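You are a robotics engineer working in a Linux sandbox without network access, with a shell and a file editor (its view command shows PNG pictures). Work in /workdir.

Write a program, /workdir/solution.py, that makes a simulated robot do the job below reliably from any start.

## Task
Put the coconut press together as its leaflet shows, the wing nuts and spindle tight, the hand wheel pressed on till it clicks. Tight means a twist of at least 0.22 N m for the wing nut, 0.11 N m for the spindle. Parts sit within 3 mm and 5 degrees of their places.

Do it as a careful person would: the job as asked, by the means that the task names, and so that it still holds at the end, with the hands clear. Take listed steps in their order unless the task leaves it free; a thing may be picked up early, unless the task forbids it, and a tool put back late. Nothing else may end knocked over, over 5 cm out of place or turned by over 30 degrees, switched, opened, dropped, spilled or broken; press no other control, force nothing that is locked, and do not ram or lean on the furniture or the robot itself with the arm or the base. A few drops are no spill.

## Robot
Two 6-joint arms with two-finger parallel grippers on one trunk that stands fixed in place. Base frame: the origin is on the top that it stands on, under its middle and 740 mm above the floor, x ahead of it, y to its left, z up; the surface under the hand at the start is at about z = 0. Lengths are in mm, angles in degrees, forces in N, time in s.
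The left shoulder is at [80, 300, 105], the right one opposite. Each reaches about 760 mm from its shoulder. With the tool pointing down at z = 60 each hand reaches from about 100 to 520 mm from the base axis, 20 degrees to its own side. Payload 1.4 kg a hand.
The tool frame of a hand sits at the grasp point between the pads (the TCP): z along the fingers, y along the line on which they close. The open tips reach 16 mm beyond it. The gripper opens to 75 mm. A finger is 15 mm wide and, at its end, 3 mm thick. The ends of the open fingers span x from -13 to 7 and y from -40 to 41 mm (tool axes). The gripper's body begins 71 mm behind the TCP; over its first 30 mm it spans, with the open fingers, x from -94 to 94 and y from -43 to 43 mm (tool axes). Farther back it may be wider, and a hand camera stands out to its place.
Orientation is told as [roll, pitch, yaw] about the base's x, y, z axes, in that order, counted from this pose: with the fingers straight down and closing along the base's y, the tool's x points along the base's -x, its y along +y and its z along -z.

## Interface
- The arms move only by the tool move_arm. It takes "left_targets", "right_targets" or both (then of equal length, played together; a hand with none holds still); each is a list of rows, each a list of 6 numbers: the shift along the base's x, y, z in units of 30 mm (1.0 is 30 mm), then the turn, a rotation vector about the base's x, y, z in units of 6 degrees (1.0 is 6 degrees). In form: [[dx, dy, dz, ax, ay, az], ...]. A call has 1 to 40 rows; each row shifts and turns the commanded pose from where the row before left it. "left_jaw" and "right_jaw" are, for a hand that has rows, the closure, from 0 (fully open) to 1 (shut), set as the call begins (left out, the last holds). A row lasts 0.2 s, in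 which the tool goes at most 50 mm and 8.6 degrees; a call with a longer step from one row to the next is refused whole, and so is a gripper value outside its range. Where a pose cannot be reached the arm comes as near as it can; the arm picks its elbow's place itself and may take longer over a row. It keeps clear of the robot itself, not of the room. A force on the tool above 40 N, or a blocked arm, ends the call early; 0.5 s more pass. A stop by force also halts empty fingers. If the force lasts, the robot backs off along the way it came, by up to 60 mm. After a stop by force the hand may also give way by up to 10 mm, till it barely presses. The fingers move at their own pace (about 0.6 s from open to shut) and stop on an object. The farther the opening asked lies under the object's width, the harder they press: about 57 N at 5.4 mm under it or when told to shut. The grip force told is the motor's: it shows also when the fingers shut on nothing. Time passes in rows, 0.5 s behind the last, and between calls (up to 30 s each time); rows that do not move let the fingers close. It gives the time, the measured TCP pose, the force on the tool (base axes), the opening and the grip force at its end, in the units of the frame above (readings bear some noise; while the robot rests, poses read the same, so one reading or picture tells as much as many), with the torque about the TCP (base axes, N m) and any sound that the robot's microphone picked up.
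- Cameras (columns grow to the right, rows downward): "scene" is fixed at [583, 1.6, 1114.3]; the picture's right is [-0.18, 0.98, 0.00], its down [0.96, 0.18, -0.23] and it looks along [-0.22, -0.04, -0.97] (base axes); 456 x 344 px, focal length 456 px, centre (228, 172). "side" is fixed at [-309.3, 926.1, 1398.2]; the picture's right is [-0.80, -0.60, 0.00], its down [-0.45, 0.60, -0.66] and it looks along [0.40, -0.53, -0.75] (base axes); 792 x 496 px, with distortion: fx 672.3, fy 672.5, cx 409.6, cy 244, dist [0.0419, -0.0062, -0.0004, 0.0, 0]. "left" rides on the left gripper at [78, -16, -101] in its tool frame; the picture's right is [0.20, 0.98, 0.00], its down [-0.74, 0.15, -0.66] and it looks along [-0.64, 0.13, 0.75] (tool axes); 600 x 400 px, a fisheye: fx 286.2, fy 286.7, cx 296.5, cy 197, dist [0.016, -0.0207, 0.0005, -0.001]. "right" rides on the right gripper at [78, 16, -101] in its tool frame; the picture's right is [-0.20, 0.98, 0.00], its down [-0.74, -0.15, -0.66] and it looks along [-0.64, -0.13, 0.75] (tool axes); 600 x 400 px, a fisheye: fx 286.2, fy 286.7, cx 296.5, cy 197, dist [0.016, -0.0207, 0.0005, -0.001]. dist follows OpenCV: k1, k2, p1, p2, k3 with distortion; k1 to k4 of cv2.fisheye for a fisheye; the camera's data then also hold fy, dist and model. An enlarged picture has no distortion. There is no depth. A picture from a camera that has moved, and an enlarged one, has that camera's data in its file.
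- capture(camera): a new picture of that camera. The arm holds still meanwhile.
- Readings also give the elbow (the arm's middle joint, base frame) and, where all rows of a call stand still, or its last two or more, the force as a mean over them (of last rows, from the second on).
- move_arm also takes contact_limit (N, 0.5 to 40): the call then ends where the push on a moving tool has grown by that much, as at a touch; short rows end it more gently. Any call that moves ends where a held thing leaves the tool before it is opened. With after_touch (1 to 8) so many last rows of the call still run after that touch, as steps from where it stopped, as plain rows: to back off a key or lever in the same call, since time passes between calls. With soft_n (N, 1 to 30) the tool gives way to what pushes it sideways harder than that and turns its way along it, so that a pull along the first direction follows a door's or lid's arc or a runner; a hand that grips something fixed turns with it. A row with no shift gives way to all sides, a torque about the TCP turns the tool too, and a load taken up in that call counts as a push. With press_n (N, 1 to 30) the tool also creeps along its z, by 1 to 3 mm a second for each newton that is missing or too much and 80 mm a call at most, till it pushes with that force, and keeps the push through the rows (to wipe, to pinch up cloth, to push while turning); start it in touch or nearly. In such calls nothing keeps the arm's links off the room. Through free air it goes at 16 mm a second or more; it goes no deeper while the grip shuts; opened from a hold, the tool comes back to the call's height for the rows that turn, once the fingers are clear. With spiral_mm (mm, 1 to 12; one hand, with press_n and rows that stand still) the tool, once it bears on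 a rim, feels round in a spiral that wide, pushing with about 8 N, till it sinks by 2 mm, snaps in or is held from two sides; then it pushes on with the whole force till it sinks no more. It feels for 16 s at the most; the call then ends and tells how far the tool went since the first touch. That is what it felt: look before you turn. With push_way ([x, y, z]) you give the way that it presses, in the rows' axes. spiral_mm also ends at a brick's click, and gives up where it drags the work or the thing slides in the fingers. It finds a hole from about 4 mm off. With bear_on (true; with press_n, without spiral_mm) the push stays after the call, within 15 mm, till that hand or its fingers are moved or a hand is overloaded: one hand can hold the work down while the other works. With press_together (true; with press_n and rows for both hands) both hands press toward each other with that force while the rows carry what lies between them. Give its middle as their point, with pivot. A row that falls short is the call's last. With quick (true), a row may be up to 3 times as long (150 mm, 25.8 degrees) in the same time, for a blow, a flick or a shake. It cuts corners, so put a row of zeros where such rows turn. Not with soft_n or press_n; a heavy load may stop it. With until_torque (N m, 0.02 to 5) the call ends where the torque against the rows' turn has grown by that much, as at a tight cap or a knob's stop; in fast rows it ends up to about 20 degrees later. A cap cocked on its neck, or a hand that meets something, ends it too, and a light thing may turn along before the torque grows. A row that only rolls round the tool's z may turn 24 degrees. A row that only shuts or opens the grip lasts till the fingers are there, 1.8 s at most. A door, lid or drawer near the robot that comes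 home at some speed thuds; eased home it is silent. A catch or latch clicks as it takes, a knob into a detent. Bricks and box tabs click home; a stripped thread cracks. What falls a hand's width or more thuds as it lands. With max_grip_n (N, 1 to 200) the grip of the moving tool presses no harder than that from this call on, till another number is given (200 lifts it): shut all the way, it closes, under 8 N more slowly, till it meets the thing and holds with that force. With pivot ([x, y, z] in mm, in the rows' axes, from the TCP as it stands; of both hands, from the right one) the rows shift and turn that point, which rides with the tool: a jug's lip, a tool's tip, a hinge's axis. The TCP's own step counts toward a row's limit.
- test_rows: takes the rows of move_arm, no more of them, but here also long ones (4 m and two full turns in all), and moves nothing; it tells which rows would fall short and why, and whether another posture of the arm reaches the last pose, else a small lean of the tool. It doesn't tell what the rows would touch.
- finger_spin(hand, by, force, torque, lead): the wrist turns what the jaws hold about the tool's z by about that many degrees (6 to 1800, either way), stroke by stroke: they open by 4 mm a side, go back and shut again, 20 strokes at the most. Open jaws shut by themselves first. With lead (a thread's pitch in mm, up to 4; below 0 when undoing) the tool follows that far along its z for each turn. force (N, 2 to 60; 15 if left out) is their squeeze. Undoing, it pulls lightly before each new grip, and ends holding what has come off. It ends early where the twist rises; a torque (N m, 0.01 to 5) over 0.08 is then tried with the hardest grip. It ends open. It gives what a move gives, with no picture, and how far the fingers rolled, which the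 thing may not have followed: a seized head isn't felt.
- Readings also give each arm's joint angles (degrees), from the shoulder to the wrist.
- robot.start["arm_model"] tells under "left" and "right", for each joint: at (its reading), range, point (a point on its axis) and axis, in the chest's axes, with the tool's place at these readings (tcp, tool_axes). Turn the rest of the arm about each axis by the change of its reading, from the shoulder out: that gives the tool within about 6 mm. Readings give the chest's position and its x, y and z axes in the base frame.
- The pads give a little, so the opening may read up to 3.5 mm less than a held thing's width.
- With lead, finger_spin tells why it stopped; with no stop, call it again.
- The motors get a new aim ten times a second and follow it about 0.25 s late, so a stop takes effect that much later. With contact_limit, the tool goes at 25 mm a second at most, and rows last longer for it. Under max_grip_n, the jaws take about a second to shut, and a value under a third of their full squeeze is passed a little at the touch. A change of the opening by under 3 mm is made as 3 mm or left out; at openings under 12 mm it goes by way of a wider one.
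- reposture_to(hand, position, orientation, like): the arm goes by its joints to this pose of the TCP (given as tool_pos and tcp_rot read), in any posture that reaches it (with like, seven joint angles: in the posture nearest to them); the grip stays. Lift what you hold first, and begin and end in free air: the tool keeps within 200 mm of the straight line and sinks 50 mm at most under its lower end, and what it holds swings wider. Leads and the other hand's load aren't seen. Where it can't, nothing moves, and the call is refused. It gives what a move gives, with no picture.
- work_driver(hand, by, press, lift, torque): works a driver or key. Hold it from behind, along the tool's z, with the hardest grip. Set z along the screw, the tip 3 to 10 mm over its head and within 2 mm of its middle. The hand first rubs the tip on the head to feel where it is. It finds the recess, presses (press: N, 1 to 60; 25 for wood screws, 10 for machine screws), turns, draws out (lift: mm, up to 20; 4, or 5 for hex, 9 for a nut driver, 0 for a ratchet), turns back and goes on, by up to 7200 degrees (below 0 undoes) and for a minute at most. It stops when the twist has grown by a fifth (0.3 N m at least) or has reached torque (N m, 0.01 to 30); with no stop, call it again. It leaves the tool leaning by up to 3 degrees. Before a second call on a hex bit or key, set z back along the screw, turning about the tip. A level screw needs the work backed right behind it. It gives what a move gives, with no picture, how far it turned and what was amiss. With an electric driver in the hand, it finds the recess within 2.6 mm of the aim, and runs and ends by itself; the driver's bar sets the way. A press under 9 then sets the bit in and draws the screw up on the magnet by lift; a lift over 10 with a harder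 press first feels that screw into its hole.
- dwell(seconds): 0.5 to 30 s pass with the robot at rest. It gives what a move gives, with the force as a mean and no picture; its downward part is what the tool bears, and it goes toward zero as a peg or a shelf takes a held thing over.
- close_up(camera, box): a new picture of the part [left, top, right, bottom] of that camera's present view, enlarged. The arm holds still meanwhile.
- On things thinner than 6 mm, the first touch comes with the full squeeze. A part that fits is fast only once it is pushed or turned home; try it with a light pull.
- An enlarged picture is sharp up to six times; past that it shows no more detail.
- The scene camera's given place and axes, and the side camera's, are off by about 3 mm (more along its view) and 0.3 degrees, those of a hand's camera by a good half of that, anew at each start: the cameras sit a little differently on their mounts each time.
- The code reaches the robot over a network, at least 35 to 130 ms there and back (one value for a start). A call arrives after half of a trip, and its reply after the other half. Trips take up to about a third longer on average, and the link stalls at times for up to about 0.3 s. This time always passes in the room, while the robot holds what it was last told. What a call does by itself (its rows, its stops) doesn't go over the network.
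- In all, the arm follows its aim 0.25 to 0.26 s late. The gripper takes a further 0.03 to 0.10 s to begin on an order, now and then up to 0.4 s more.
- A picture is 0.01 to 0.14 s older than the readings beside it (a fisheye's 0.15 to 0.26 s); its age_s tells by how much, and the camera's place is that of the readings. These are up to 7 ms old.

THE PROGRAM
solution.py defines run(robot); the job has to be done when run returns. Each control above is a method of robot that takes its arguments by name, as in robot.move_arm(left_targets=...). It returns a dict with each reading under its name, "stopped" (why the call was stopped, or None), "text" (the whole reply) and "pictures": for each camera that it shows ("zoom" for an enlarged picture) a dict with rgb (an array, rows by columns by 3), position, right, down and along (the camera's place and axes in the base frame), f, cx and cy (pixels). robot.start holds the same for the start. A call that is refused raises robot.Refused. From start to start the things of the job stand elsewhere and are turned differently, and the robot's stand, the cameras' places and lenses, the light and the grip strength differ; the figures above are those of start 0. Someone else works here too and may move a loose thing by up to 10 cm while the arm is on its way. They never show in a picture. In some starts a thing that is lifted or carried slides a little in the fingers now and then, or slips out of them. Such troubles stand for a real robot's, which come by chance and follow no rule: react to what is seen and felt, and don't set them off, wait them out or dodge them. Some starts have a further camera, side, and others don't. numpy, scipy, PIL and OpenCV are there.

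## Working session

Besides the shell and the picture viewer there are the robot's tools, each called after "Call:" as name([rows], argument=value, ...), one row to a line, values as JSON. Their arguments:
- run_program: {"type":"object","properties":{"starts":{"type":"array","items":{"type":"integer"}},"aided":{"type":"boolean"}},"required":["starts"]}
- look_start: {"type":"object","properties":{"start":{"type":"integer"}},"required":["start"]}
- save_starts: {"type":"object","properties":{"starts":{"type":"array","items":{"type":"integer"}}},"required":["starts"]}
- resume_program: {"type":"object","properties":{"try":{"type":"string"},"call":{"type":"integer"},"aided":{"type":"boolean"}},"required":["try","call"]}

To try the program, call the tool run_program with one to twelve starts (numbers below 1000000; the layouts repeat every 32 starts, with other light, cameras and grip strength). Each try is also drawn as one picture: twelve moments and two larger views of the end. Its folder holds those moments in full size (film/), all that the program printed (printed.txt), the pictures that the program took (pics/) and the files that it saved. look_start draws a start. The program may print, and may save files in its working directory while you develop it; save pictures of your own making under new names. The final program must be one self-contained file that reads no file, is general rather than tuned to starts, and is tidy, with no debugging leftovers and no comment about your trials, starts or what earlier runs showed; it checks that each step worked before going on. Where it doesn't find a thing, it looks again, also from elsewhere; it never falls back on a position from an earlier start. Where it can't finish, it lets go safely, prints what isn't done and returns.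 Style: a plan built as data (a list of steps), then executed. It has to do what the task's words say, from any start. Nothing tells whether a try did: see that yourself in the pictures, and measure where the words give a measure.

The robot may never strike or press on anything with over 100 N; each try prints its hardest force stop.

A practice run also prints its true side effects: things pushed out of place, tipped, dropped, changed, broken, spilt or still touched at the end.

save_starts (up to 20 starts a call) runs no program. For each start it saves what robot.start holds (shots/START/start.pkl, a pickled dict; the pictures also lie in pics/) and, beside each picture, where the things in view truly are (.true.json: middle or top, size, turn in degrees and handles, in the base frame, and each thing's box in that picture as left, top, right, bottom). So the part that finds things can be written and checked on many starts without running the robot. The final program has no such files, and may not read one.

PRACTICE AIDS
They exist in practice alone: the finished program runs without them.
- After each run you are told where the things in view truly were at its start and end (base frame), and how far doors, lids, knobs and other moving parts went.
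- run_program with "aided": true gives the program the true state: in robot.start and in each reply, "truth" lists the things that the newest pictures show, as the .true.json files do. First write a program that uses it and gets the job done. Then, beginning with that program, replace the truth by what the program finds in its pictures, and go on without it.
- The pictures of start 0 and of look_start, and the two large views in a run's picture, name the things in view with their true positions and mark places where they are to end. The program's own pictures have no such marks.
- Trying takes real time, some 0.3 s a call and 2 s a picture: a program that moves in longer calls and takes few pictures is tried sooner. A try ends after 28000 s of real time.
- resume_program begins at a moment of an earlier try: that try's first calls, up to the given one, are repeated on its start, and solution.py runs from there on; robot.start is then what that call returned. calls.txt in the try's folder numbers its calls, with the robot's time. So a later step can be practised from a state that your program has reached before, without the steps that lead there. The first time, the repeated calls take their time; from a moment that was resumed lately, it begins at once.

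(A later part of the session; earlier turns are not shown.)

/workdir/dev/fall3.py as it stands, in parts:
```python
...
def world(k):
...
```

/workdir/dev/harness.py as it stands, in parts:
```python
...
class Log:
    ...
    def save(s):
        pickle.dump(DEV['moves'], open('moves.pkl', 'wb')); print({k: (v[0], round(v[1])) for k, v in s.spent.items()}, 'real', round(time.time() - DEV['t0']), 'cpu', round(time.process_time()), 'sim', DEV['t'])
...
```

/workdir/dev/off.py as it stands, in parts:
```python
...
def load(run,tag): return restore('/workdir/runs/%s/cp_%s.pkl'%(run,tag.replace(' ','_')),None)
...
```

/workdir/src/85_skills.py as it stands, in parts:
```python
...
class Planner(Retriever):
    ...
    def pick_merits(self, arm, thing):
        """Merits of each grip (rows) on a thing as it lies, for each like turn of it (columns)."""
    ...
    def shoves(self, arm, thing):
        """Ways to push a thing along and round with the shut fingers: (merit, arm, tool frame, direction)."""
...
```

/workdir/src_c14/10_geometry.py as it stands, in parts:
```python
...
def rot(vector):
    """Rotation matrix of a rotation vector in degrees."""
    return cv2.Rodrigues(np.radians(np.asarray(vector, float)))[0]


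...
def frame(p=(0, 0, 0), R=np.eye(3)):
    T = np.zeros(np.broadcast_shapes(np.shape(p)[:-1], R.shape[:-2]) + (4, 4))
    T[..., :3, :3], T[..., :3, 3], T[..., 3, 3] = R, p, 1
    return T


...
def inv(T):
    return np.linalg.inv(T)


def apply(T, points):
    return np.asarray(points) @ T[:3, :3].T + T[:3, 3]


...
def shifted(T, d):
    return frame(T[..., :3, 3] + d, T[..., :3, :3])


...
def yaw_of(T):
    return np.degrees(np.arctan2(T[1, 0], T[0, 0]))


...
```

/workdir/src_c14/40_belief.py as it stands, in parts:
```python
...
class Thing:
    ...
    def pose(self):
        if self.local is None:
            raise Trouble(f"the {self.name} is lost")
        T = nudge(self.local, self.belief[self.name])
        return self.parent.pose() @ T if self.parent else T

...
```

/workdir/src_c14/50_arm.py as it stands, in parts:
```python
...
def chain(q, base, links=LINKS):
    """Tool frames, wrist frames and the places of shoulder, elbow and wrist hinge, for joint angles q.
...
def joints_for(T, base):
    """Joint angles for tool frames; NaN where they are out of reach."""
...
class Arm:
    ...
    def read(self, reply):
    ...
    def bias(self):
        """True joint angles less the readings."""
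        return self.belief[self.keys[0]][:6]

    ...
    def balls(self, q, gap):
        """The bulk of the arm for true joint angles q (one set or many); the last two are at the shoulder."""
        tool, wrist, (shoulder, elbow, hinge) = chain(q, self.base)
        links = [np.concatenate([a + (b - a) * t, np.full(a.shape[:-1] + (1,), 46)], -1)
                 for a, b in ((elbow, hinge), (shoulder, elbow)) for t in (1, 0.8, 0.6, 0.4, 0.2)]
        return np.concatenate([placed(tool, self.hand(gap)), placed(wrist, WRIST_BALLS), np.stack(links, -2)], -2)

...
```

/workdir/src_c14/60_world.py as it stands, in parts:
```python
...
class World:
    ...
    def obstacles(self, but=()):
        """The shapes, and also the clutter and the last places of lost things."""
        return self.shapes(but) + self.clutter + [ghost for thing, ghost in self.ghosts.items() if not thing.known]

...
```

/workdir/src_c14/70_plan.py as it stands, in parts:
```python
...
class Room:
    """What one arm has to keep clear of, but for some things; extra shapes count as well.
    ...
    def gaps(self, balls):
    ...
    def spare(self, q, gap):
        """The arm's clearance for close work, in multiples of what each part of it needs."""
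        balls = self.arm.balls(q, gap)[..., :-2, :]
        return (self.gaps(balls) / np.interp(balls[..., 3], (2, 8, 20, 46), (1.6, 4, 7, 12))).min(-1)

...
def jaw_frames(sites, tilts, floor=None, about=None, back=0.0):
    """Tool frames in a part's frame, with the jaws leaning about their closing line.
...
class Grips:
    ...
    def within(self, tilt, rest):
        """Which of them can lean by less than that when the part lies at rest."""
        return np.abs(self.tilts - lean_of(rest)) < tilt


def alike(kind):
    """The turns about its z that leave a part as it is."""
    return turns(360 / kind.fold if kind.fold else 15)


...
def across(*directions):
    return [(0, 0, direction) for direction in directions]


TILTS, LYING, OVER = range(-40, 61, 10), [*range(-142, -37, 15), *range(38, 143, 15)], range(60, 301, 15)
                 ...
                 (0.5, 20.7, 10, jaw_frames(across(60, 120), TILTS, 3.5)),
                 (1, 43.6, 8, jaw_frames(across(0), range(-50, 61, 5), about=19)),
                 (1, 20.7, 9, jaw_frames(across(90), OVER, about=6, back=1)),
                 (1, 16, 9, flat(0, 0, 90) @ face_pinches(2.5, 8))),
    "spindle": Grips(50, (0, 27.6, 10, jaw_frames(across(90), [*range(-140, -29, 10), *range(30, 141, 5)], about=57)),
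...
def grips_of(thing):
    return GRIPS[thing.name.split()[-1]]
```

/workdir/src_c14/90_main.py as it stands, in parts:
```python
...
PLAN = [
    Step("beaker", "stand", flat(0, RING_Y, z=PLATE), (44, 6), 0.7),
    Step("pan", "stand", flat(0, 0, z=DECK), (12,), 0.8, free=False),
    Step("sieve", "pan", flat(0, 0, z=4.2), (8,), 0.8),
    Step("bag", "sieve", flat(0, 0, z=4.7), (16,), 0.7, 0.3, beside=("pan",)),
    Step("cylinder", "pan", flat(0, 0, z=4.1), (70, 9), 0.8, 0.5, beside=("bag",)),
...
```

View /workdir/runs/045_start225/film.png

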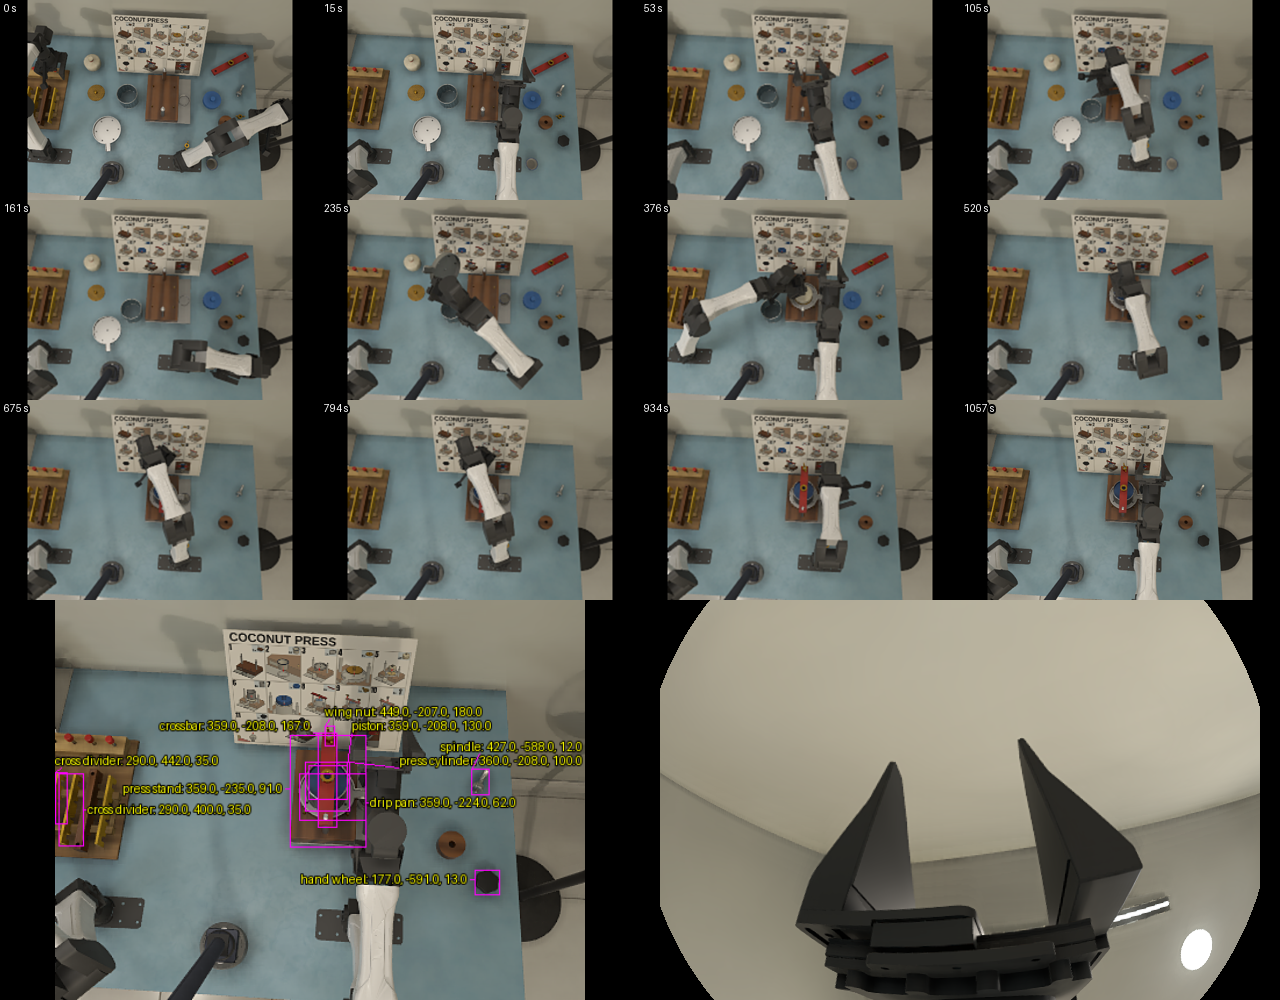

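```bash
cd /workdir && cat src/50_arm.py
```

```text
# ---------------------------------------------------------------- the arms

LINKS, BEND, TCP = np.array([264.0, 252.25, 73.98]), 13.755, np.array([44.0, 0.0, 166.33])
LOW, HIGH = np.array([-145, -88, 25, -88, -88, -118.0]), np.array([145, 118, 175, 88, 88, 118.0])
OPENING, DOWN = 75.0, np.diag([-1.0, 1, -1])
REST = np.array([0, -45, 135, -25, 0, 0.0])
PARKED = {"left": REST + [45, 0, 0, 0, 0, 0], "right": REST}


def chain(q, base, links=LINKS):
    """Tool frames, wrist frames and the places of shoulder, elbow and wrist hinge, for joint angles q.

    The joints are: turn of the arm, shoulder, elbow, wrist pitch, wrist side, roll.
    """
    swing = spin(2, q[..., 0])
    pitch = [q[..., 1], q[..., 1] + q[..., 2] - BEND, q[..., 1] + q[..., 2] + q[..., 3]]
    points = [base + 20 * swing[..., 0]]
    for angle, length in zip(pitch, links):
        R = swing @ spin(1, angle)
        points.append(points[-1] + length * R[..., 2])
    tool = R @ spin(0, q[..., 4]) @ spin(2, q[..., 5])
    return frame(points[3] + tool @ TCP, tool), frame(points[3], R), points[:3]


def joints_for(T, base):
    """Joint angles for tool frames; NaN where they are out of reach."""
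    W = T[..., :3, 3] - T[..., :3, :3] @ TCP - base
    swing = np.degrees(np.arctan2(W[..., 1], W[..., 0]))
    M = spin(2, -swing) @ T[..., :3, :3]
    pitch = (np.arctan2(M[..., 0, 2], M[..., 2, 2]) + np.pi / 2) % (2 * np.pi) - np.pi / 2
    r = np.hypot(W[..., 0], W[..., 1]) - 20 - LINKS[2] * np.sin(pitch)
    z = W[..., 2] - LINKS[2] * np.cos(pitch)
    with np.errstate(invalid="ignore"):
        bend = np.arccos((r * r + z * z - LINKS[0] ** 2 - LINKS[1] ** 2) / (2 * LINKS[0] * LINKS[1]))
    lean = np.arctan2(r, z) - np.arctan2(LINKS[1] * np.sin(bend), LINKS[0] + LINKS[1] * np.cos(bend))
    lean, bend, pitch = np.degrees([lean, bend, pitch])
    return np.stack([swing, lean, bend + BEND, pitch - lean - bend - BEND,
                     np.degrees(np.arcsin(-M[..., 1, 2].clip(-1, 1))),
                     np.degrees(np.arctan2(M[..., 1, 0], M[..., 1, 1]))], -1)


class Drag:
    """How far the motors' aims have to lead the joints, for friction and for the load in the hand.

    The state holds corrections to the width and to the middle of each joint's dead band,
    the offset of the robot's own commanded pose from the aim, and the load in kg.
    """
    BAND, BAND_PER_TORQUE = np.array([0.46, 0.5, 0.47, 1.05, 1.01, 0.8]), np.array([0, 0.15, 0.14, 0.26, 0.29, 0])
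    DROOP, STIFFNESS = np.array([0, 0.02, 0.04, 0.06, 0, 0]), np.array([100, 100, 90, 8, 8, 8.0])
    DRIFT = np.repeat([0.005, 0.03, 0.12, 0.02, 0], [6, 6, 3, 3, 1])

    def __init__(self, arm):
        self.arm, self.x = arm, np.zeros(19)
        self.P = np.diag(np.repeat([0.12, 0.12, 0.6, 0.15, 0], [6, 6, 3, 3, 1]) ** 2)

    def model(self, q, way):
        """The usual lead of joints that turn that way at q, and how it depends on the state."""
        torques, J = self.arm.weight_torques(*q), self.arm.levers(q)[1]
        usual = way * (self.BAND + self.BAND_PER_TORQUE * np.abs(torques)) - self.DROOP * torques
        return usual, np.c_[np.diag(way), np.eye(6), inv(np.vstack([np.radians(J[:3]), J[3:]])), self.give(q, 9.81 * Z)]

    def give(self, q, force, point=np.zeros(3)):
        """The further lead at which a point of the tool exerts a force."""
        T, J = self.arm.levers(q)
        return np.degrees(J.T @ np.r_[force, np.cross(T[:3, :3] @ point, force)] / 1000 / self.STIFFNESS)

    def lead(self, q, way):
        usual, H = self.model(q, way * np.ones(6))
        return usual + H @ self.x

    def band(self, q, share=1.0):
        return self.lead(q, -share), self.lead(q, share)

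    def reset(self, at, value, sigma):
        self.x[at], self.P[at], self.P[:, at] = value, 0, 0
        self.P[at, at] = np.square(sigma)

    def carry(self, load):
        self.reset(18, load, load)

    def learn(self, q, way, lead):
        """Take in the lead with which the joints that were turned have come to rest in free air."""
        self.P += np.diag(self.DRIFT ** 2)
        H, miss = self.model(q, way)[1][way != 0], (lead - self.lead(q, way))[way != 0]
        surprise = miss @ np.linalg.solve(H @ self.P @ H.T + 0.23 ** 2 * np.eye(len(miss)), miss)
        trace("drag", surprise, miss, self.arm.force) if surprise > 25 else None
        if surprise > 45 and np.linalg.norm(self.arm.force) < 10:      # the robot has bent the path round itself
            self.P[12:18, 12:18] += np.diag(np.repeat([7, 2.5], 3) ** 2)
        spread = H @ self.P @ H.T
        noise = np.maximum(0.23 ** 2, miss ** 2 / 5 - np.diag(spread))
        gain = self.P @ H.T @ inv(spread + np.diag(noise))
        self.x, self.P = self.x + gain @ miss, self.P - gain @ H @ self.P
        aim = joints_for(nudge(chain(self.arm.aim, self.arm.base)[0], -self.x[12:18]), self.arm.base)
        if not np.isnan(aim).any():
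            self.arm.aim, self.x[12:18] = aim, 0


class Arm:
    """One arm: where its tool truly is, and moves that allow for the friction in its soft joints."""
    ERRORS = np.r_[1, 1.5, 1.5, 2.5, 2.5, 2.5,                 # zero points of the joints
                   0.02, 0.08, 0.08, 0.4, 0.4, 0.2,            # sag per N m
                   0.06, 0.03, 0.03, 0.05, 0.06, 0.06,         # backlash
                   4, 3, 2, 0.3, 0.5, 0.01,                    # place of the base
                   1.2, 1.2, 0.8]                              # link lengths
    BACKLASH = np.array([0.13, 0.02, 0.01, 0.05, 0.14, 0.1])
    WANDER = np.array([0.6, 0.6, 0.6, 0.13, 0.13, 0.13])
    JERK = np.array([0.07, 0.2, 0.25, 0.15, 0.13, 0.13])       # scatter of a small step

    def __init__(self, robot, name, belief):
        self.robot, self.name, self.belief = robot, name, belief
        axes = robot.start["arm_model"][name]["point"]
        self.base = np.array(robot.start["chest position"]) + [axes[0][0], axes[0][1], axes[1][2]]
        self.keys = [name + " joints", name + " wander"]
        belief.restart(self.keys[0], self.ERRORS)
        belief.restart(self.keys[1], self.WANDER)
        self.slack, self.q, self.other, self.calibrated = np.zeros(6), None, None, False
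        self.held, self.width, self.opening, self.heard = None, 0.0, OPENING, ""
        self.barred = []                                               # tool poses that did not work
        self.read(robot.start)
        self.aim, self.drag = self.q.copy(), Drag(self)
        self.camera = Thing(belief, name).put(inv(self.told) @ View(robot.start["pictures"][name]).pose,
                                              [1.8, 1.8, 1.8, 0.22, 0.22, 0.22], self)
        eye, along = self.camera.local[:3, 3], self.camera.local[:3, 2]
        self.camera_balls = np.vstack([row_of_balls((-15, 0, -120), eye - 15 * along, 8, 7),
                                       [(*(eye - 10 * along), 20)]])

    def read(self, reply):
        get = lambda key: reply[f"{self.name}_{key}"]
        roll, pitch, yaw = get("tcp_rot")
        self.told = frame(get("tool_pos"), spin(2, yaw) @ spin(1, pitch) @ spin(0, roll) @ DOWN)
        self.gap, self.squeeze = get("finger_gap"), get("grip_force")
        self.force = np.array(reply.get(self.name + "_mean force", get("force")))
        self.torque, self.reply = np.array(get("ft_torque")), reply
        self.heard += str(reply.get("heard", ""))
        self.passed(joints_for(self.told, self.base))

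    def passed(self, q):
        if self.q is not None:
            self.slack = (self.slack + (q - self.q) / 0.2).clip(-1, 1)
            keep = np.exp(-(np.abs(q - self.q) @ [6, 6, 5, 4, 3, 1.5]) / 200)
            self.belief.loosen(self.keys[1], self.WANDER * np.sqrt(1 - keep ** 2), keep)
        self.q = q

    def levers(self, q):
        """Tool frame, and its motion per radian of each joint (6 x 6; mm and radians)."""
        T, wrist, (shoulder, elbow, hinge) = chain(q, self.base)
        axes = np.array([Z, wrist[:3, 1], wrist[:3, 1], wrist[:3, 1], wrist[:3, 0], T[:3, 2]])
        pivots = np.array([self.base, shoulder, elbow, hinge, wrist[:3, 3], wrist[:3, 3]])
        return T, np.vstack([np.cross(axes, T[:3, 3] - pivots).T, axes.T])

    @functools.lru_cache(8)
    def weight_torques(self, *q):
        T, J = self.levers(np.array(q))
        down = np.array([0, 0, -0.00981])
        torques = J.T @ np.r_[down, np.cross(T[:3, :3] @ [-35, 0, -110], down)]
        upper, fore = np.sin(np.radians([q[1], q[1] + q[2] - BEND]))
        return torques + [0, 1.67 * fore + 4.5 * upper, 1.67 * fore, 0, 0, 0]

    def pose(self, q=None):
        """Where the tool truly is when the motors read q."""
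        q, e = self.q if q is None else q, self.belief[self.keys[0]]
        bent = q + e[:6] + e[6:12] * self.weight_torques(*q) - (self.BACKLASH + e[12:18]) * self.slack
        T = chain(bent, np.zeros(3), LINKS + e[24:])[0]
        return nudge(frame(self.base + e[18:21], rot(e[21:24])) @ T, self.belief[self.keys[1]])

    def readings_for(self, T):
        """The motor readings at which the tool truly is at T."""
        q = joints_for(T, self.base)
        for _ in range(4):
            if np.isnan(q).any():
                raise Trouble("out of reach")
            q = joints_for(nudge(chain(q, self.base)[0], between(self.pose(q), T)), self.base)
        if np.isnan(q).any():
            raise Trouble("out of reach")
        return q

    @property
    def bias(self):
        """True joint angles less the readings."""
        return self.belief[self.keys[0]][:6]

    def joints(self):
        """The true joint angles."""
        q = joints_for(self.pose(), self.base)
        return self.q + self.bias if np.isnan(q).any() else q

    def ease(self, q):
        """How far true joint angles stay from their limits, in degrees (NaN counts as far beyond)."""
        wrist = chain(q, self.base)[1][..., :2, 3] - self.base[:2]
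        room = np.minimum(q - self.bias - LOW, HIGH - q + self.bias).min(-1)
        return np.nan_to_num(np.minimum(room, (np.linalg.norm(wrist, axis=-1) - 90) / 4), nan=-99)

    def headroom(self, tool, up=Z):
        """How far the tool can go straight up from a frame."""
        lifts = np.arange(5, 125, 5)
        return 5.0 * np.argmin(np.r_[self.ease(joints_for(shifted(tool, np.outer(lifts, up)), self.base)) > 1, False])

    def hand(self, gap):
        return np.vstack([hand_balls(gap), self.camera_balls])

    def balls(self, q, gap):
        """The bulk of the arm for true joint angles q (one set or many); the last two are at the shoulder."""
        tool, wrist, (shoulder, elbow, hinge) = chain(q, self.base)
        links = [np.concatenate([a + (b - a) * t, np.full(a.shape[:-1] + (1,), 46)], -1)
                 for a, b in ((elbow, hinge), (shoulder, elbow)) for t in (1, 0.8, 0.6, 0.4, 0.2)]
        return np.concatenate([placed(tool, self.hand(gap)), placed(wrist, WRIST_BALLS), np.stack(links, -2)], -2)

    def bulk(self):
        """The bulk of the arm as it stands."""
        return self.balls(self.joints(), self.gap)

    def rows(self, aims):
        rows = []
        for last, aim in zip([self.aim, *aims], aims):
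            for count in itertools.count(1):
                poses = chain(np.linspace(last, aim, count + 1), self.base)[0]
                steps = np.array([between(a, b) for a, b in zip(poses, poses[1:])])
                if (np.linalg.norm(steps.reshape(-1, 2, 3), axis=2) < [48, 8.4]).all():
                    break
            rows += (steps / [30, 30, 30, 6, 6, 6]).tolist()
        return rows

    def reaches(self, path):
        """Will the robot let the arm go through these readings, and on by the lead at their end?"""
        lead = self.drag.lead(path[-1], np.sign(path[-1] - self.q))
        rows = self.rows([*path, path[-1] + lead])[:40]
        return "short" not in self.robot.test_rows(**{self.name + "_targets": rows})["text"]

    def send(self, aims, gap=None, **options):
        """Play the motors' aims, one for each row; false if the robot stopped the move."""
        aims = np.clip(aims, LOW + 0.3, HIGH - 0.3)
        rows = self.rows(aims)
        if gap is not None:
            options[self.name + "_jaw"] = float(np.clip(1 - gap / OPENING, 0, 1))
        for start in range(0, len(rows), 40):
            self.read(self.robot.move_arm(**{self.name + "_targets": rows[start:start + 40]}, **options))
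            if self.reply["stopped"]:
                trace("stopped", self.reply["stopped"])
                for arm in (self, self.other):
                    arm.halted(self.reply)
                return False
            if "out of reach" in self.reply["text"]:
                self.halted(self.reply)
                raise Trouble(f"the {self.name} arm fell short")
        self.aim = aims[-1]
        return True

    def halted(self, reply):
        """After a stop the robot aims both arms at where they stand."""
        self.drag.reset(np.arange(12, 18), 0, np.repeat([3, 0.8] if reply is self.reply else [0.6, 0.15], 3))
        self.read(reply)
        self.aim = self.q.copy()

    def follow(self, path, pace=36, wait=0, still=1, free=True, **options):
        """Move through the readings in path at pace (mm a row), each aim leading its joint by the friction.

        A move through free air also shows how large that lead has to be.
        """
        path = np.vstack([self.q, path])
        run = np.r_[0, np.cumsum(np.abs(np.diff(path, axis=0) * [7, 7, 6, 5, 5, 5]).max(1))]
        left, marks = 0.0, []
        while left < run[-1] - 0.5 or not marks:
            marks.insert(0, run[-1] - left)
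            left += min(pace, 2.5 + 0.9 * left, 6 + 0.8 * (run[-1] - left))
        aims, last, turned_at, way = [], self.q, self.q, np.zeros(6)
        offset = (self.aim - self.q).clip(*self.drag.band(self.q, 1.2))
        for point in np.array([np.interp(marks, run, path[:, j]) for j in range(6)]).T:
            moving = np.abs(point - last) > 0.04
            now = np.where(moving, np.sign(point - last), way)
            turned_at, last, way = np.where(now != way, last, turned_at), np.where(moving, point, last), now
            offset = np.where(moving, self.drag.lead(point, way), offset)
            aims.append(last + offset)
        self.passed(turned_at)
        done = self.send([self.aim] * wait + aims + aims[-1:] * still, **options)
        if done and free:
            self.drag.learn(self.q, way * (np.abs(last - turned_at) > 0.25), self.aim - self.q)
        return done

    def correction(self, goal, point, tolerance):
        """The joint step that best takes the tool to goal, judged at a point of the tool; and how far off it is.

        Each joint that moves adds a jerk of its own, so only those move that do more good than harm.
        """
        T, J = self.levers(self.q)
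        lever, now = T[:3, :3] @ point, self.pose()
        J = np.vstack([np.radians(J[:3] + np.cross(J[3:].T, lever).T), J[3:]]) / tolerance[:, None]
        miss = np.r_[apply(goal, point) - apply(now, point), between(now, goal)[3:]] / tolerance
        choices = []
        for moved in itertools.product((0, 1), repeat=6):
            A = J * moved
            step = np.linalg.solve(A.T @ A + 0.02 * np.eye(6), A.T @ miss)
            jerk = self.JERK * np.where(step * (self.aim - self.q) > 0, 1, 1.4)
            choices.append((((miss - A @ step) ** 2).sum() + ((A * jerk) ** 2).sum() * 0.7, *step))
        return np.array(min(choices)[1:]), np.abs(miss).max()

    def settle(self, goal, point, tolerance, tries=6):
        """Correct the tool's pose in free air; gives the number of steps, and the miss in multiples of tolerance."""
        for count in range(tries + 1):
            step, off = self.correction(goal, point, np.array(tolerance))
            if off < 1 or not step.any() or count == tries:
                trace("settle", count, np.r_[apply(goal, point) - apply(self.pose(), point), between(self.pose(), goal)[3:]])
                return count, off
            self.glide(self.q + step, pace=10)

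    def glide(self, path, **options):
        if not self.follow(path, **options):
            raise Trouble("the arm was stopped: " + self.reply["stopped"])

    def line(self, goal, spacing=15):
        """Readings along the straight way from here to goal."""
        start, way = self.pose(), between(self.pose(), goal)
        count = int(max(np.linalg.norm(way[:3]) / spacing, np.linalg.norm(way[3:]) / 10)) + 1
        return [self.readings_for(nudge(start, way * (k + 1) / count)) for k in range(count)]

    def bearing(self, q, force, point):
        """The motors' aim at which a point of the tool that rests at the readings q presses down with a force.

        Where the soft wrist cannot give that much, the push slants away from it.
        """
        T, _, (_, _, hinge) = chain(q, self.base)
        away = unit((apply(T, point) - hinge) * [1, 1, 0])
        for slant in np.arange(0, 0.4, 0.02):
            aim = q + self.drag.lead(q, 0) + self.drag.give(q, force * (slant * away - Z), point)
            if aim[3] < min(HIGH[3], q[3] + 20):
                break
        return aim

    def jaws(self, gap, rows=2, **options):
        """Set the fingers, with the arm at ease."""
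        return self.send([self.q + (self.aim - self.q).clip(*self.drag.band(self.q, 0.7))] * rows, gap, **options)
```

```bash
cd /workdir && cat > dev/nut225.py <<'E'
exec(open('/workdir/dev/off.py').read())
for run,n in (('035_start161','second nut'),('040_start193','first nut')):
    w=load(run,n); t=w.world[n]; g=grips_of(t)
    print(run,t.pose()[:3,3].round(1),yaw_of(t.pose()).round(1))
    for arm in w.arms:
        room=Room(w.world,arm,alone=True)
        tools=t.pose()@alike(t.kind)@g.frames[:,None]
        q=joints_for(shifted(tools[...,None,:,:],np.c_[[0,15,30]]*Z),arm.base)
        ease=arm.ease(q).min(-1); m=w.pick_merits(arm,t)
        print(arm.name,'bias',arm.bias.round(1),'positive',(m>0).sum())
        rows=[]
        for i,j in np.argwhere((ease>-4)&(np.abs(tools[...,2,1])<0.17)):
            sp=room.spare(q[i,j],g.openings[i]).min()
            if sp>-0.5: rows.append((min((ease[i,j]-2.5)/14,(sp-1)/1.5),i,j,sp))
        for _,i,j,sp in sorted(rows,reverse=True)[:8]:
            wr=np.linalg.norm(chain(q[i,j,0],arm.base)[1][:2,3]-arm.base[:2])
            print('  grip',i,'w',g.widths[i],'tilt %.0f'%g.tilts[i],'ease %.1f spare %.2f merit %.2f'%(ease[i,j],sp,m[i,j]),'q',q[i,j,0].round(0),q[i,j,2].round(0),'wrist r %.0f'%wr)
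E
python3 dev/nut225.py; grep -n -A12 '^NUT\|"nut"' src/20_parts.py | head -50
```

```text
035_start161 [ 139.3 -329.1    0.1] 166.5
left bias [-0.6 -0.1  1.1  0.6 -1.9 -0.1] positive 0
right bias [ 0.5 -0.1 -0.5  0.9  1.7  1.8] positive 1
  grip 34 w 20.7 tilt 30 ease 14.2 spare 1.14 merit 0.34 q [-34.   6. 137.  67.  -5.   8.] [-34.   1. 134.  75.  -5.   8.] wrist r 205
  grip 12 w 20.7 tilt 30 ease 14.0 spare 0.51 merit -1.00 q [-25.   7. 136.  67.  -2.   3.] [-25.   2. 133.  75.  -2.   3.] wrist r 209
  grip 33 w 20.7 tilt 40 ease 11.1 spare 0.37 merit -1.00 q [-35.  17. 133.  70.  -5.   7.] [-35.  12. 130.  78.  -5.   7.] wrist r 226
  grip 1 w 20.7 tilt 30 ease 14.0 spare 0.02 merit -1.00 q [-16.   7. 136.  67.   1.  -2.] [-16.   2. 133.  75.   1.  -2.] wrist r 209
  grip 11 w 20.7 tilt 40 ease 10.7 spare -0.19 merit -1.00 q [-25.  18. 132.  71.  -2.   2.] [-25.  13. 129.  78.  -2.   2.] wrist r 230
  grip 23 w 20.7 tilt 30 ease 14.2 spare -0.47 merit -1.00 q [ -7.   6. 137.  67.   4.  -8.] [ -7.   1. 134.  75.   4.  -8.] wrist r 206
040_start193 [ 138.4 -329.9    0.1] 166.6
left bias [-0.7 -0.4  0.8  0.7 -2.   0.1] positive 0
right bias [ 0.6 -0.1 -0.6  1.   1.8  2. ] positive 1
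  grip 34 w 20.7 tilt 30 ease 14.3 spare 1.08 merit 0.31 q [-34.   6. 137.  67.  -5.   8.] [-34.   1. 134.  75.  -5.   8.] wrist r 205
  grip 12 w 20.7 tilt 30 ease 14.1 spare 0.47 merit -1.00 q [-25.   7. 136.  67.  -2.   3.] [-25.   2. 133.  75.  -2.   3.] wrist r 208
  grip 33 w 20.7 tilt 40 ease 11.2 spare 0.37 merit -1.00 q [-35.  17. 133.  70.  -5.   6.] [-35.  12. 130.  78.  -5.   6.] wrist r 226
  grip 1 w 20.7 tilt 30 ease 14.1 spare 0.02 merit -1.00 q [-16.   7. 136.  67.   1.  -3.] [-16.   2. 133.  75.   1.  -3.] wrist r 208
  grip 11 w 20.7 tilt 40 ease 10.8 spare -0.26 merit -1.00 q [-26.  18. 132.  71.  -2.   2.] [-26.  13. 129.  78.  -2.   2.] wrist r 229
170:    "nut": Kind(make_nut(), {"brass": np.vstack([circle(7.5, 12, 6), box((-17, -12, 12, 17), (0,), (16,))])}, 2),
171-    "spindle": Kind(turned((0, 0, 0), (4.5, 0, 1), (6.7, 4, 0), (6.7, 50, 0), (13.8, 50, 1), (13.8, 63.7, 1),
172-                           (4.95, 63.7, 0), (4.95, 73, 0), (3.6, 74.7, 1), (0, 74.7, 0)),
173-                    {"metal": np.vstack([box((0,), (0,), range(6, 72, 8)), box((0,), (-8, 8), (54, 60))])},
174-                    rest=(0, 81.7, 0)),
175-}
176-
177-# The middle and the spread of: red over blue, green over both and brightness (as logarithms,
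178-# against the table top), and the amount of fine detail.
179-COLOURS = {
180-    "table": ((0, 0, -0.1, 0), (0.11, 0.055, 0.55, 1)),
181-    "wood": ((0.8, -0.07, -0.45, 0), (0.4, 0.11, 0.6, 1)),
182-    "brass": ((1.0, 0.15, -0.35, 0), (0.55, 0.14, 0.8, 1)),
```

```bash
cd /workdir && grep -n -A16 "^def make_nut" src/20_parts.py; cat >> dev/nut225.py <<'E'
    arm=w.arms[1]; room=Room(w.world,arm,alone=True); tools=t.pose()@alike(t.kind)@g.frames[:,None]
    m=w.pick_merits(arm,t); i,j=np.unravel_index(m.argmax(),m.shape)
    for lift in (0,15,30):
        q=joints_for(shifted(tools[i,j],lift*Z),arm.base); b=arm.balls(q,g.openings[i])[:-2]
        s=room.gaps(b)/np.interp(b[:,3],(2,8,20,46),(1.6,4,7,12)); k=np.argsort(s)[:2]
        print(lift,[(apply(inv(chain(q,arm.base)[0]),b[a,:3]).round(),b[a].round(),s[a].round(2)) for a in k])
    print('shoves',len([s for a in w.arms*5 for s in w.shoves(a,t)]))
E
python3 dev/nut225.py | grep -v grip; python3 - <<'E'
import glob,re
from PIL import Image
d='/workdir/runs/045_start225/pics/'
fs=sorted(glob.glob(d+'*_right.png'),key=lambda f:int(re.findall(r'/(\d+)_',f)[-1]))[-14:]
zs=sorted(glob.glob(d+'*_zoom.png'),key=lambda f:int(re.findall(r'/(\d+)_',f)[-1]))[-10:]
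W=Image.new('RGB',(1800,800))
for i,f in enumerate(fs[-3:]): W.paste(Image.open(f).convert('RGB'),(600*i,0))
for i,f in enumerate(zs[-4:]): W.paste(Image.open(f).convert('RGB').resize((400,400)),(400*i,400))
W.save('/tmp/m.png')
E
```

```text
77:def make_nut():
78-    """The wings lie along x."""
79-    wing = ((10.35, 4), (19.7, 8.4), (22.1, 20.9), (20.3, 23.6), (14.3, 23.7), (9.85, 16))
80-    faces = [[(s * x, y, z) for x, z in wing] for s in (-1, 1) for y in (-1.9, 1.9)]
81-    hub = [(5.25, 0, 0), (10.35, 0, 1), (10.35, 16, 1), (5.25, 16, 1), (5.25, 0, 0)]
82-    return Shape([(0, 0, hub)], [faces[0] + faces[1], faces[2] + faces[3]], faces + [beneath(5.6)])
83-
84-
85-def make_wheel():
86-    """Six lobes, one of them along x."""
87-    a = np.arange(73) * np.pi / 36
88-    rim = lambda r, z: np.c_[(r + 1.55 * np.cos(6 * a))[:, None] * np.c_[np.cos(a), np.sin(a)], np.full(73, z)]
89-    under, low, high, top = rim(24.4, 12.8), rim(25.75, 14.3), rim(25.75, 24.2), rim(24.5, 25.5)
90-    out = unit(np.cross(low[np.r_[1:73, 1]] - low[np.r_[71, 0:72]], Z))
91-    bends = [(under, -Z, out - Z), (low, out - Z, out), (high, out, out + Z), (top, out + Z, Z)]
92-    bends += [([low[k], high[k]], out[k] + out[k - 1], out[k] + out[k + 1]) for k in range(1, 72)]
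93-    core = np.vstack([circle(26.2, z, 6) for z in (13.4, 25)])
035_start161 [ 139.3 -329.1    0.1] 166.5
left bias [-0.6 -0.1  1.1  0.6 -1.9 -0.1] positive 0
right bias [ 0.5 -0.1 -0.5  0.9  1.7  1.8] positive 1
0 [(array([  86.,   18., -109.]), array([ 140., -306.,  159.,   20.]), np.float64(1.14)), (array([  5., -22.,  14.]), array([ 118., -340.,   12.,    2.]), np.float64(2.5))]
15 [(array([  5., -22.,  14.]), array([ 118., -340.,   27.,    2.]), np.float64(2.5)), (array([  86.,   18., -109.]), array([ 140., -306.,  174.,   20.]), np.float64(2.71))]
30 [(array([  5., -22.,  14.]), array([ 118., -340.,   42.,    2.]), np.float64(2.5)), (array([  5., -22.,  11.]), array([ 119., -341.,   44.,    2.]), np.float64(3.35))]
shoves 0
040_start193 [ 138.4 -329.9    0.1] 166.6
left bias [-0.7 -0.4  0.8  0.7 -2.   0.1] positive 0
right bias [ 0.6 -0.1 -0.6  1.   1.8  2. ] positive 1
0 [(array([  85.,   17., -110.]), array([ 139., -307.,  159.,   20.]), np.float64(1.08)), (array([  5., -22.,  14.]), array([ 118., -340.,   12.,    2.]), np.float64(2.5))]
15 [(array([  5., -22.,  14.]), array([ 118., -340.,   27.,    2.]), np.float64(2.5)), (array([  85.,   17., -110.]), array([ 139., -307.,  174.,   20.]), np.float64(2.67))]
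30 [(array([  5., -22.,  14.]), array([ 118., -340.,   42.,    2.]), np.float64(2.5)), (array([  5., -22.,  12.]), array([ 119., -341.,   44.,    2.]), np.float64(3.35))]
shoves 0
```

View /tmp/m.png

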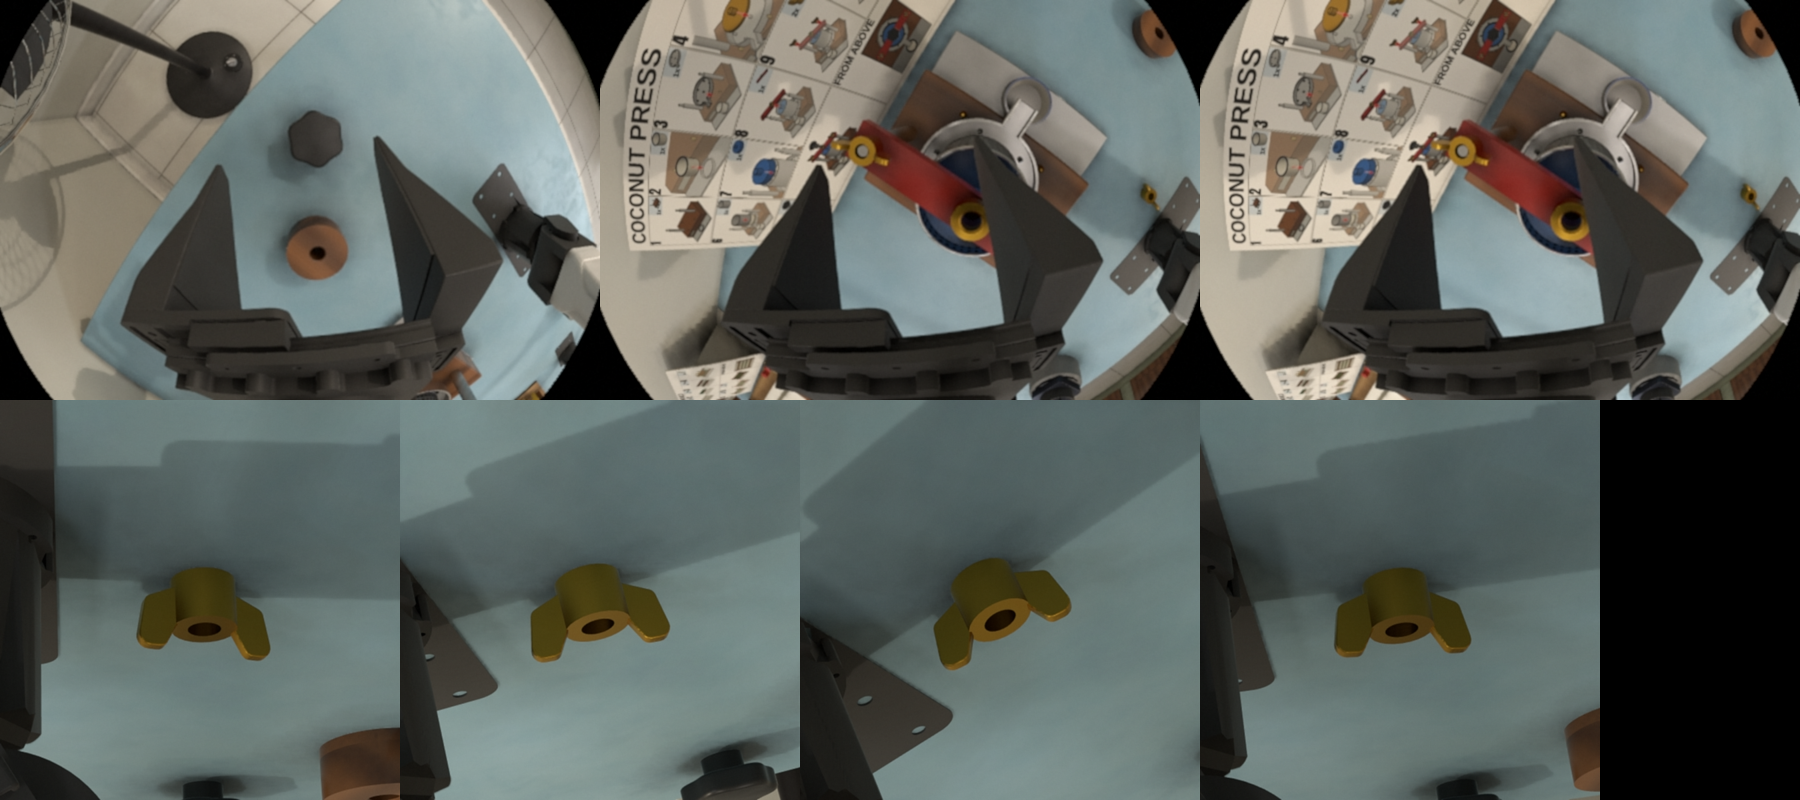

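```bash
cd /workdir && grep -n "fallen" src/*.py | grep -v "^src/82_fallen.py:1:" | cut -c1-170; cat > dev/marginal.py <<'E'
import sys,glob,os
exec(open('/workdir/dev/off.py').read())
runs=sorted(glob.glob('/workdir/runs/03[56]_*')+glob.glob('/workdir/runs/040_*'))
for d in runs[int(sys.argv[1])::2]:
    run=d.split('/')[-1]; out=[]
    for st in PLAN:
        try: w=load(run,st.part)
        except Exception as e: continue
        t=w.world[st.part]
        if not t.known or t.parent: continue
        ms=[w.pick_merits(a,t)[grips_of(t).within(62,t.kind.rest)] for a in w.arms]
        best=max(m.max() for m in ms); n=sum((m>0).sum() for m in ms)
        if best<0.9 or n<4: out.append('%s best %.2f n %d at %s'%(st.part,best,n,t.pose()[:2,3].round()))
    print(run,int(run.split('start')[1])%32,' | '.join(out),flush=True)
E
export OMP_NUM_THREADS=1 OPENBLAS_NUM_THREADS=1; timeout 560 python3 dev/marginal.py 0 > /tmp/r0 2>&1 & timeout 560 python3 dev/marginal.py 1 > /tmp/r1 2>&1; wait; cat /tmp/r0 /tmp/r1 | sort | grep best
```

```text
src/40_belief.py:70:        self.fallen = False                         # whether it may lie anyhow
src/60_world.py:214:        for thing in (thing for thing in things if not thing.fallen):
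src/60_world.py:276:            best, thing.local = not thing.fallen and self.examine(camera, thing.kind, *at, yaw_of(T)), local
src/80_moves.py:82:        return [thing for thing in self.world.things.values() if not thing.known and not thing.fallen]
src/82_fallen.py:75:    """Finds a fallen part: by its colour from afar, and then by its edges from several sides."""
src/82_fallen.py:139:        thing.fallen, tried = True, []
src/85_skills.py:50:        tools, need = thing.pose() @ alike(thing.kind) @ grips.frames[:, None], 0.5 if thing.fallen else 1
src/85_skills.py:415:            thing.fallen = True
src/85_skills.py:432:            arm.held, thing.fallen, T = None, True, inv(self.seat(step)) @ thing.pose()
src/90_main.py:39:            if other.fallen and not other.known:
src/90_main.py:42:        if not thing.known and not thing.fallen:
035_start161 1 second nut best 0.34 n 1 at [ 139. -329.]
035_start164 4 crossbar best 0.89 n 25 at [ 591. -437.]
035_start167 7 crossbar best 0.89 n 11 at [ 572. -578.]
035_start168 8 second nut best 0.80 n 2 at [ 167. -323.]
035_start169 9 first nut best 0.74 n 2 at [ 649. -465.]
035_start171 11 wheel best 0.40 n 1 at [ 634. -602.]
036_start174 14 wheel best 0.64 n 3 at [ 151. -358.]
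036_start176 16 spindle best 0.83 n 3 at [ 372. -235.]
036_start179 19 beaker best 0.83 n 16 at [ 154. -330.]
036_start181 21 crossbar best 0.89 n 14 at [ 605. -492.]
040_start185 25 spindle best 0.71 n 2 at [ 648. -162.]
040_start193 1 first nut best 0.31 n 1 at [ 138. -330.]
```

```bash
cd /workdir && python3 - <<'E'
p='src/70_plan.py'; s=open(p).read()
s=s.replace('''                 (1, 43.6, 8, jaw_frames(across(0), range(-50, 61, 5), about=19)),
''','''                 (1, 43.6, 8, jaw_frames(across(0), range(-50, 61, 5), about=19)),
                 (1.1, 3.8, 7, jaw_frames([(21, 0, 90), (-21, 0, 90)], TILTS, about=20)),
''')
open(p,'w').write(s)
E
cat > dev/limits.py <<'E'
exec(open('/workdir/dev/off.py').read())
for run,n in (('035_start161','second nut'),('035_start168','second nut'),('035_start169','first nut'),('035_start171','wheel'),('036_start174','wheel'),('040_start185','spindle')):
    w=load(run,n); t=w.world[n]; g=grips_of(t)
    print(run,t.pose()[:3,3].round(1),yaw_of(t.pose()).round(1))
    for arm in w.arms:
        room=Room(w.world,arm,alone=True)
        tools=t.pose()@alike(t.kind)@g.frames[:,None]
        q=joints_for(shifted(tools[...,None,:,:],np.c_[[0,15,30]]*Z),arm.base)
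        ease=arm.ease(q).min(-1); m=w.pick_merits(arm,t)
        rows=[]
        for i,j in np.argwhere((ease>-2)&(np.abs(tools[...,2,1])<0.17)):
            sp=room.spare(q[i,j],g.openings[i]).min()
            if sp>0: rows.append((min((ease[i,j]-2.5)/14,(sp-1)/1.5),i,j,sp))
        for _,i,j,sp in sorted(rows,reverse=True)[:5]:
            qq=q[i,j,0]; b=arm.balls(qq,g.openings[i])[:-2]; s=room.gaps(b)/np.interp(b[:,3],(2,8,20,46),(1.6,4,7,12))
            print(' ',arm.name,'grip',i,'w',g.widths[i],'tilt %.0f'%g.tilts[i],'ease %.1f spare %.2f merit %.2f'%(ease[i,j],sp,m[i,j]),'q',qq.round(0),'ball',b[s.argmin()].round())
E
python3 dev/limits.py
```

```text
035_start161 [ 139.3 -329.1    0.1] 166.5
  right grip 79 w 3.8 tilt 30 ease 11.9 spare 1.63 merit 0.62 q [-16.  10. 131.  70.   1.  -2.] ball [ 278. -362.  245.   46.]
  right grip 34 w 20.7 tilt 30 ease 14.2 spare 1.14 merit 0.34 q [-34.   6. 137.  67.  -5.   8.] ball [ 140. -306.  159.   20.]
  right grip 12 w 20.7 tilt 30 ease 14.0 spare 0.51 merit -1.00 q [-25.   7. 136.  67.  -2.   3.] ball [ 134. -306.  159.   20.]
  right grip 33 w 20.7 tilt 40 ease 11.1 spare 0.37 merit -1.00 q [-35.  17. 133.  70.  -5.   7.] ball [ 240. -380.   13.   12.]
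  right grip 78 w 3.8 tilt 40 ease 7.9 spare 0.08 merit -1.00 q [-16.  20. 126.  74.   1.  -2.] ball [ 269. -339.   20.   12.]
035_start168 [ 167.2 -323.     0.1] 169.1
  right grip 80 w 3.8 tilt 20 ease 13.5 spare 2.60 merit 1.02 q [-11.   4. 130.  66.   0.  -1.] ball [ 152. -303.  160.   20.]
  right grip 45 w 20.7 tilt 30 ease 12.0 spare 1.90 merit 0.80 q [  5.  10. 133.  67.   7. -13.] ball [ 278. -318.   32.   12.]
  right grip 35 w 20.7 tilt 20 ease 15.7 spare 1.76 merit 0.79 q [-26.  -1. 137.  63.  -5.  14.] ball [ 148. -285.  152.   20.]
  right grip 90 w 3.8 tilt 30 ease 9.8 spare 1.19 merit 0.29 q [-12.   6. 135.  69.   0.  -1.] ball [ 136. -300.  164.   20.]
  right grip 57 w 43.6 tilt 40 ease 13.6 spare 0.95 merit -1.00 q [ 42.   5. 144.  64.  23. -30.] ball [ 136. -282.   62.    9.]
035_start169 [ 648.5 -464.9   -0.1] 28.0
  right grip 98 w 3.8 tilt 50 ease 27.5 spare 1.65 merit 0.74 q [-25.  54.  58.  33. -38. -41.] ball [ 494. -529.   32.   20.]
  right grip 41 w 20.7 tilt 40 ease 23.1 spare 1.65 merit 0.74 q [-18.  55.  54.  32. -10. -12.] ball [ 429. -418.  242.   46.]
  right grip 19 w 20.7 tilt 40 ease 11.7 spare 1.51 merit 0.53 q [-20.  60.  45.  40. -20. -26.] ball [ 341. -400.  238.   46.]
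  right grip 87 w 3.8 tilt 50 ease 7.4 spare 1.03 merit 0.13 q [-22.  63.  41.  38. -36. -37.] ball [ 344. -413.  225.   46.]
  right grip 9 w 20.7 tilt 50 ease 20.9 spare 0.76 merit -1.00 q [-24.  58.  52.  34. -37. -39.] ball [ 513. -519.   25.   20.]
035_start171 [ 634.4 -602.3   -0.1] 3.5
  right grip 9 w 48.5 tilt 50 ease 6.8 spare 1.61 merit 0.40 q [-33.  64.  40.  32. -27. -26.] ball [ 488. -593.   31.   20.]
036_start174 [ 151.1 -358.1    0.1] 13.8
  right grip 14 w 54.6 tilt 30 ease 9.1 spare 2.71 merit 0.61 q [-24.  10. 131.  69.   4.  -7.] ball [ 143. -337.  164.   20.]
  right grip 14 w 54.6 tilt 30 ease 12.8 spare 1.63 merit 0.64 q [  9.  -1. 142.  65.  17. -31.] ball [ 136. -315.   59.    7.]
  right grip 13 w 54.6 tilt 40 ease 5.0 spare 1.55 merit 0.24 q [-23.  20. 126.  74.   4.  -5.] ball [ 242. -433.   19.   12.]
  right grip 17 w 54.6 tilt 0 ease 13.1 spare 0.96 merit -1.00 q [-45. -27. 147.  60.   0.  32.] ball [ 111. -364.   55.    5.]
  right grip 15 w 54.6 tilt 20 ease 14.3 spare 0.54 merit -1.00 q [  4. -13. 145.  63.  13. -38.] ball [ 133. -314.   72.    9.]
040_start185 [ 647.5 -161.9    6.3] 173.6
  right grip 10 w 27.6 tilt 40 ease 53.4 spare 1.61 merit 0.71 q [19. 39. 83. 19. 17. 20.] ball [ 560. -128.  219.   38.]
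  right grip 83 w 13.4 tilt 52 ease 13.1 spare 1.25 merit 0.40 q [16. 57. 47. 49. 11. 20.] ball [ 606. -143.   21.    3.]
  right grip 41 w 27.6 tilt 52 ease 28.8 spare 0.90 merit -1.00 q [17. 49. 60. 43. 11. 21.] ball [ 603. -131.  221.   38.]
  right grip 9 w 27.6 tilt 50 ease 33.8 spare 0.83 merit -1.00 q [18. 47. 65. 39. 12. 21.] ball [ 596. -130.  222.   38.]
  right grip 69 w 13.4 tilt 52 ease -0.6 spare 1.03 merit -1.00 q [16. 61. 38. 53. 11. 20.] ball [ 623. -172.    3.    2.]
```

```bash
cd /workdir && grep -h "choose wheel\|TROUBLE\|gripped wheel\|gripped pan\|gripped cyl" runs/035_start171/trace.txt | cut -c1-170; cat > dev/wheel11.py <<'E'
exec(open('/workdir/dev/off.py').read())
w=load('035_start171','wheel'); t=w.world['wheel']; arm=w.arms[1]
for shape,pose in w.world.obstacles():
    c=apply(pose,shape.centre)
    if np.linalg.norm(c[:2]-t.pose()[:2,3])<330: print('obstacle',c.round(),round(shape.radius))
room=Room(w.world,arm,alone=True); print(room.far,room.right)
for tilt in range(35,71,5):
    out=[]
    for yaw in range(-75,16,15):
        T=frame([642,-603,0],rot(Z*yaw))@jaw_frames(across(90),[tilt],about=19.5)[0]
        q=joints_for(shifted(T[None],np.c_[[0,15,30]]*Z),arm.base)
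        out.append('%4.0f/%5.2f'%(arm.ease(q).min(),np.nan if np.isnan(q).any() else Room(w.world,arm,(t,),alone=True).spare(q,66).min()))
    print(tilt,' '.join(out))
E
python3 dev/wheel11.py
```

```text
134 136 gripped pan 3.20 50.30
288 309 gripped cylinder 3.20 49.90
923 1411 choose wheel spindle right 1.99 48.50 50.00 [388.52 -254.96 219.38]
937 1430 gripped wheel 51.80 49.90
obstacle [ 602. -291.  132.] 266
obstacle [ 634. -602.   12.] 29
762.0 -796.0
35  -99/  nan  -99/  nan  -99/  nan  -99/  nan  -99/  nan  -99/  nan  -99/  nan
40  -99/  nan  -99/  nan  -99/  nan  -99/  nan  -99/  nan  -99/  nan  -99/  nan
45  -99/  nan  -99/  nan  -99/  nan    2/-0.95  -99/  nan  -99/  nan  -99/  nan
50  -99/  nan  -99/  nan   18/-2.86   24/-1.06   21/ 1.51    5/ 1.61  -99/  nan
55  -99/  nan   17/-2.86   32/-2.86   37/-1.10   34/-0.19   24/-0.19  -99/  nan
60  -99/  nan   29/-3.11   42/-2.86   46/-2.01   44/-2.01   35/-2.01   11/-2.01
65   12/-3.99   38/-3.99   49/-3.99   53/-3.99   51/-3.99   43/-3.99   24/-3.99
70   24/-7.18   45/-7.18   56/-7.18   59/-7.18   58/-7.18   50/-7.18   33/-7.18
```

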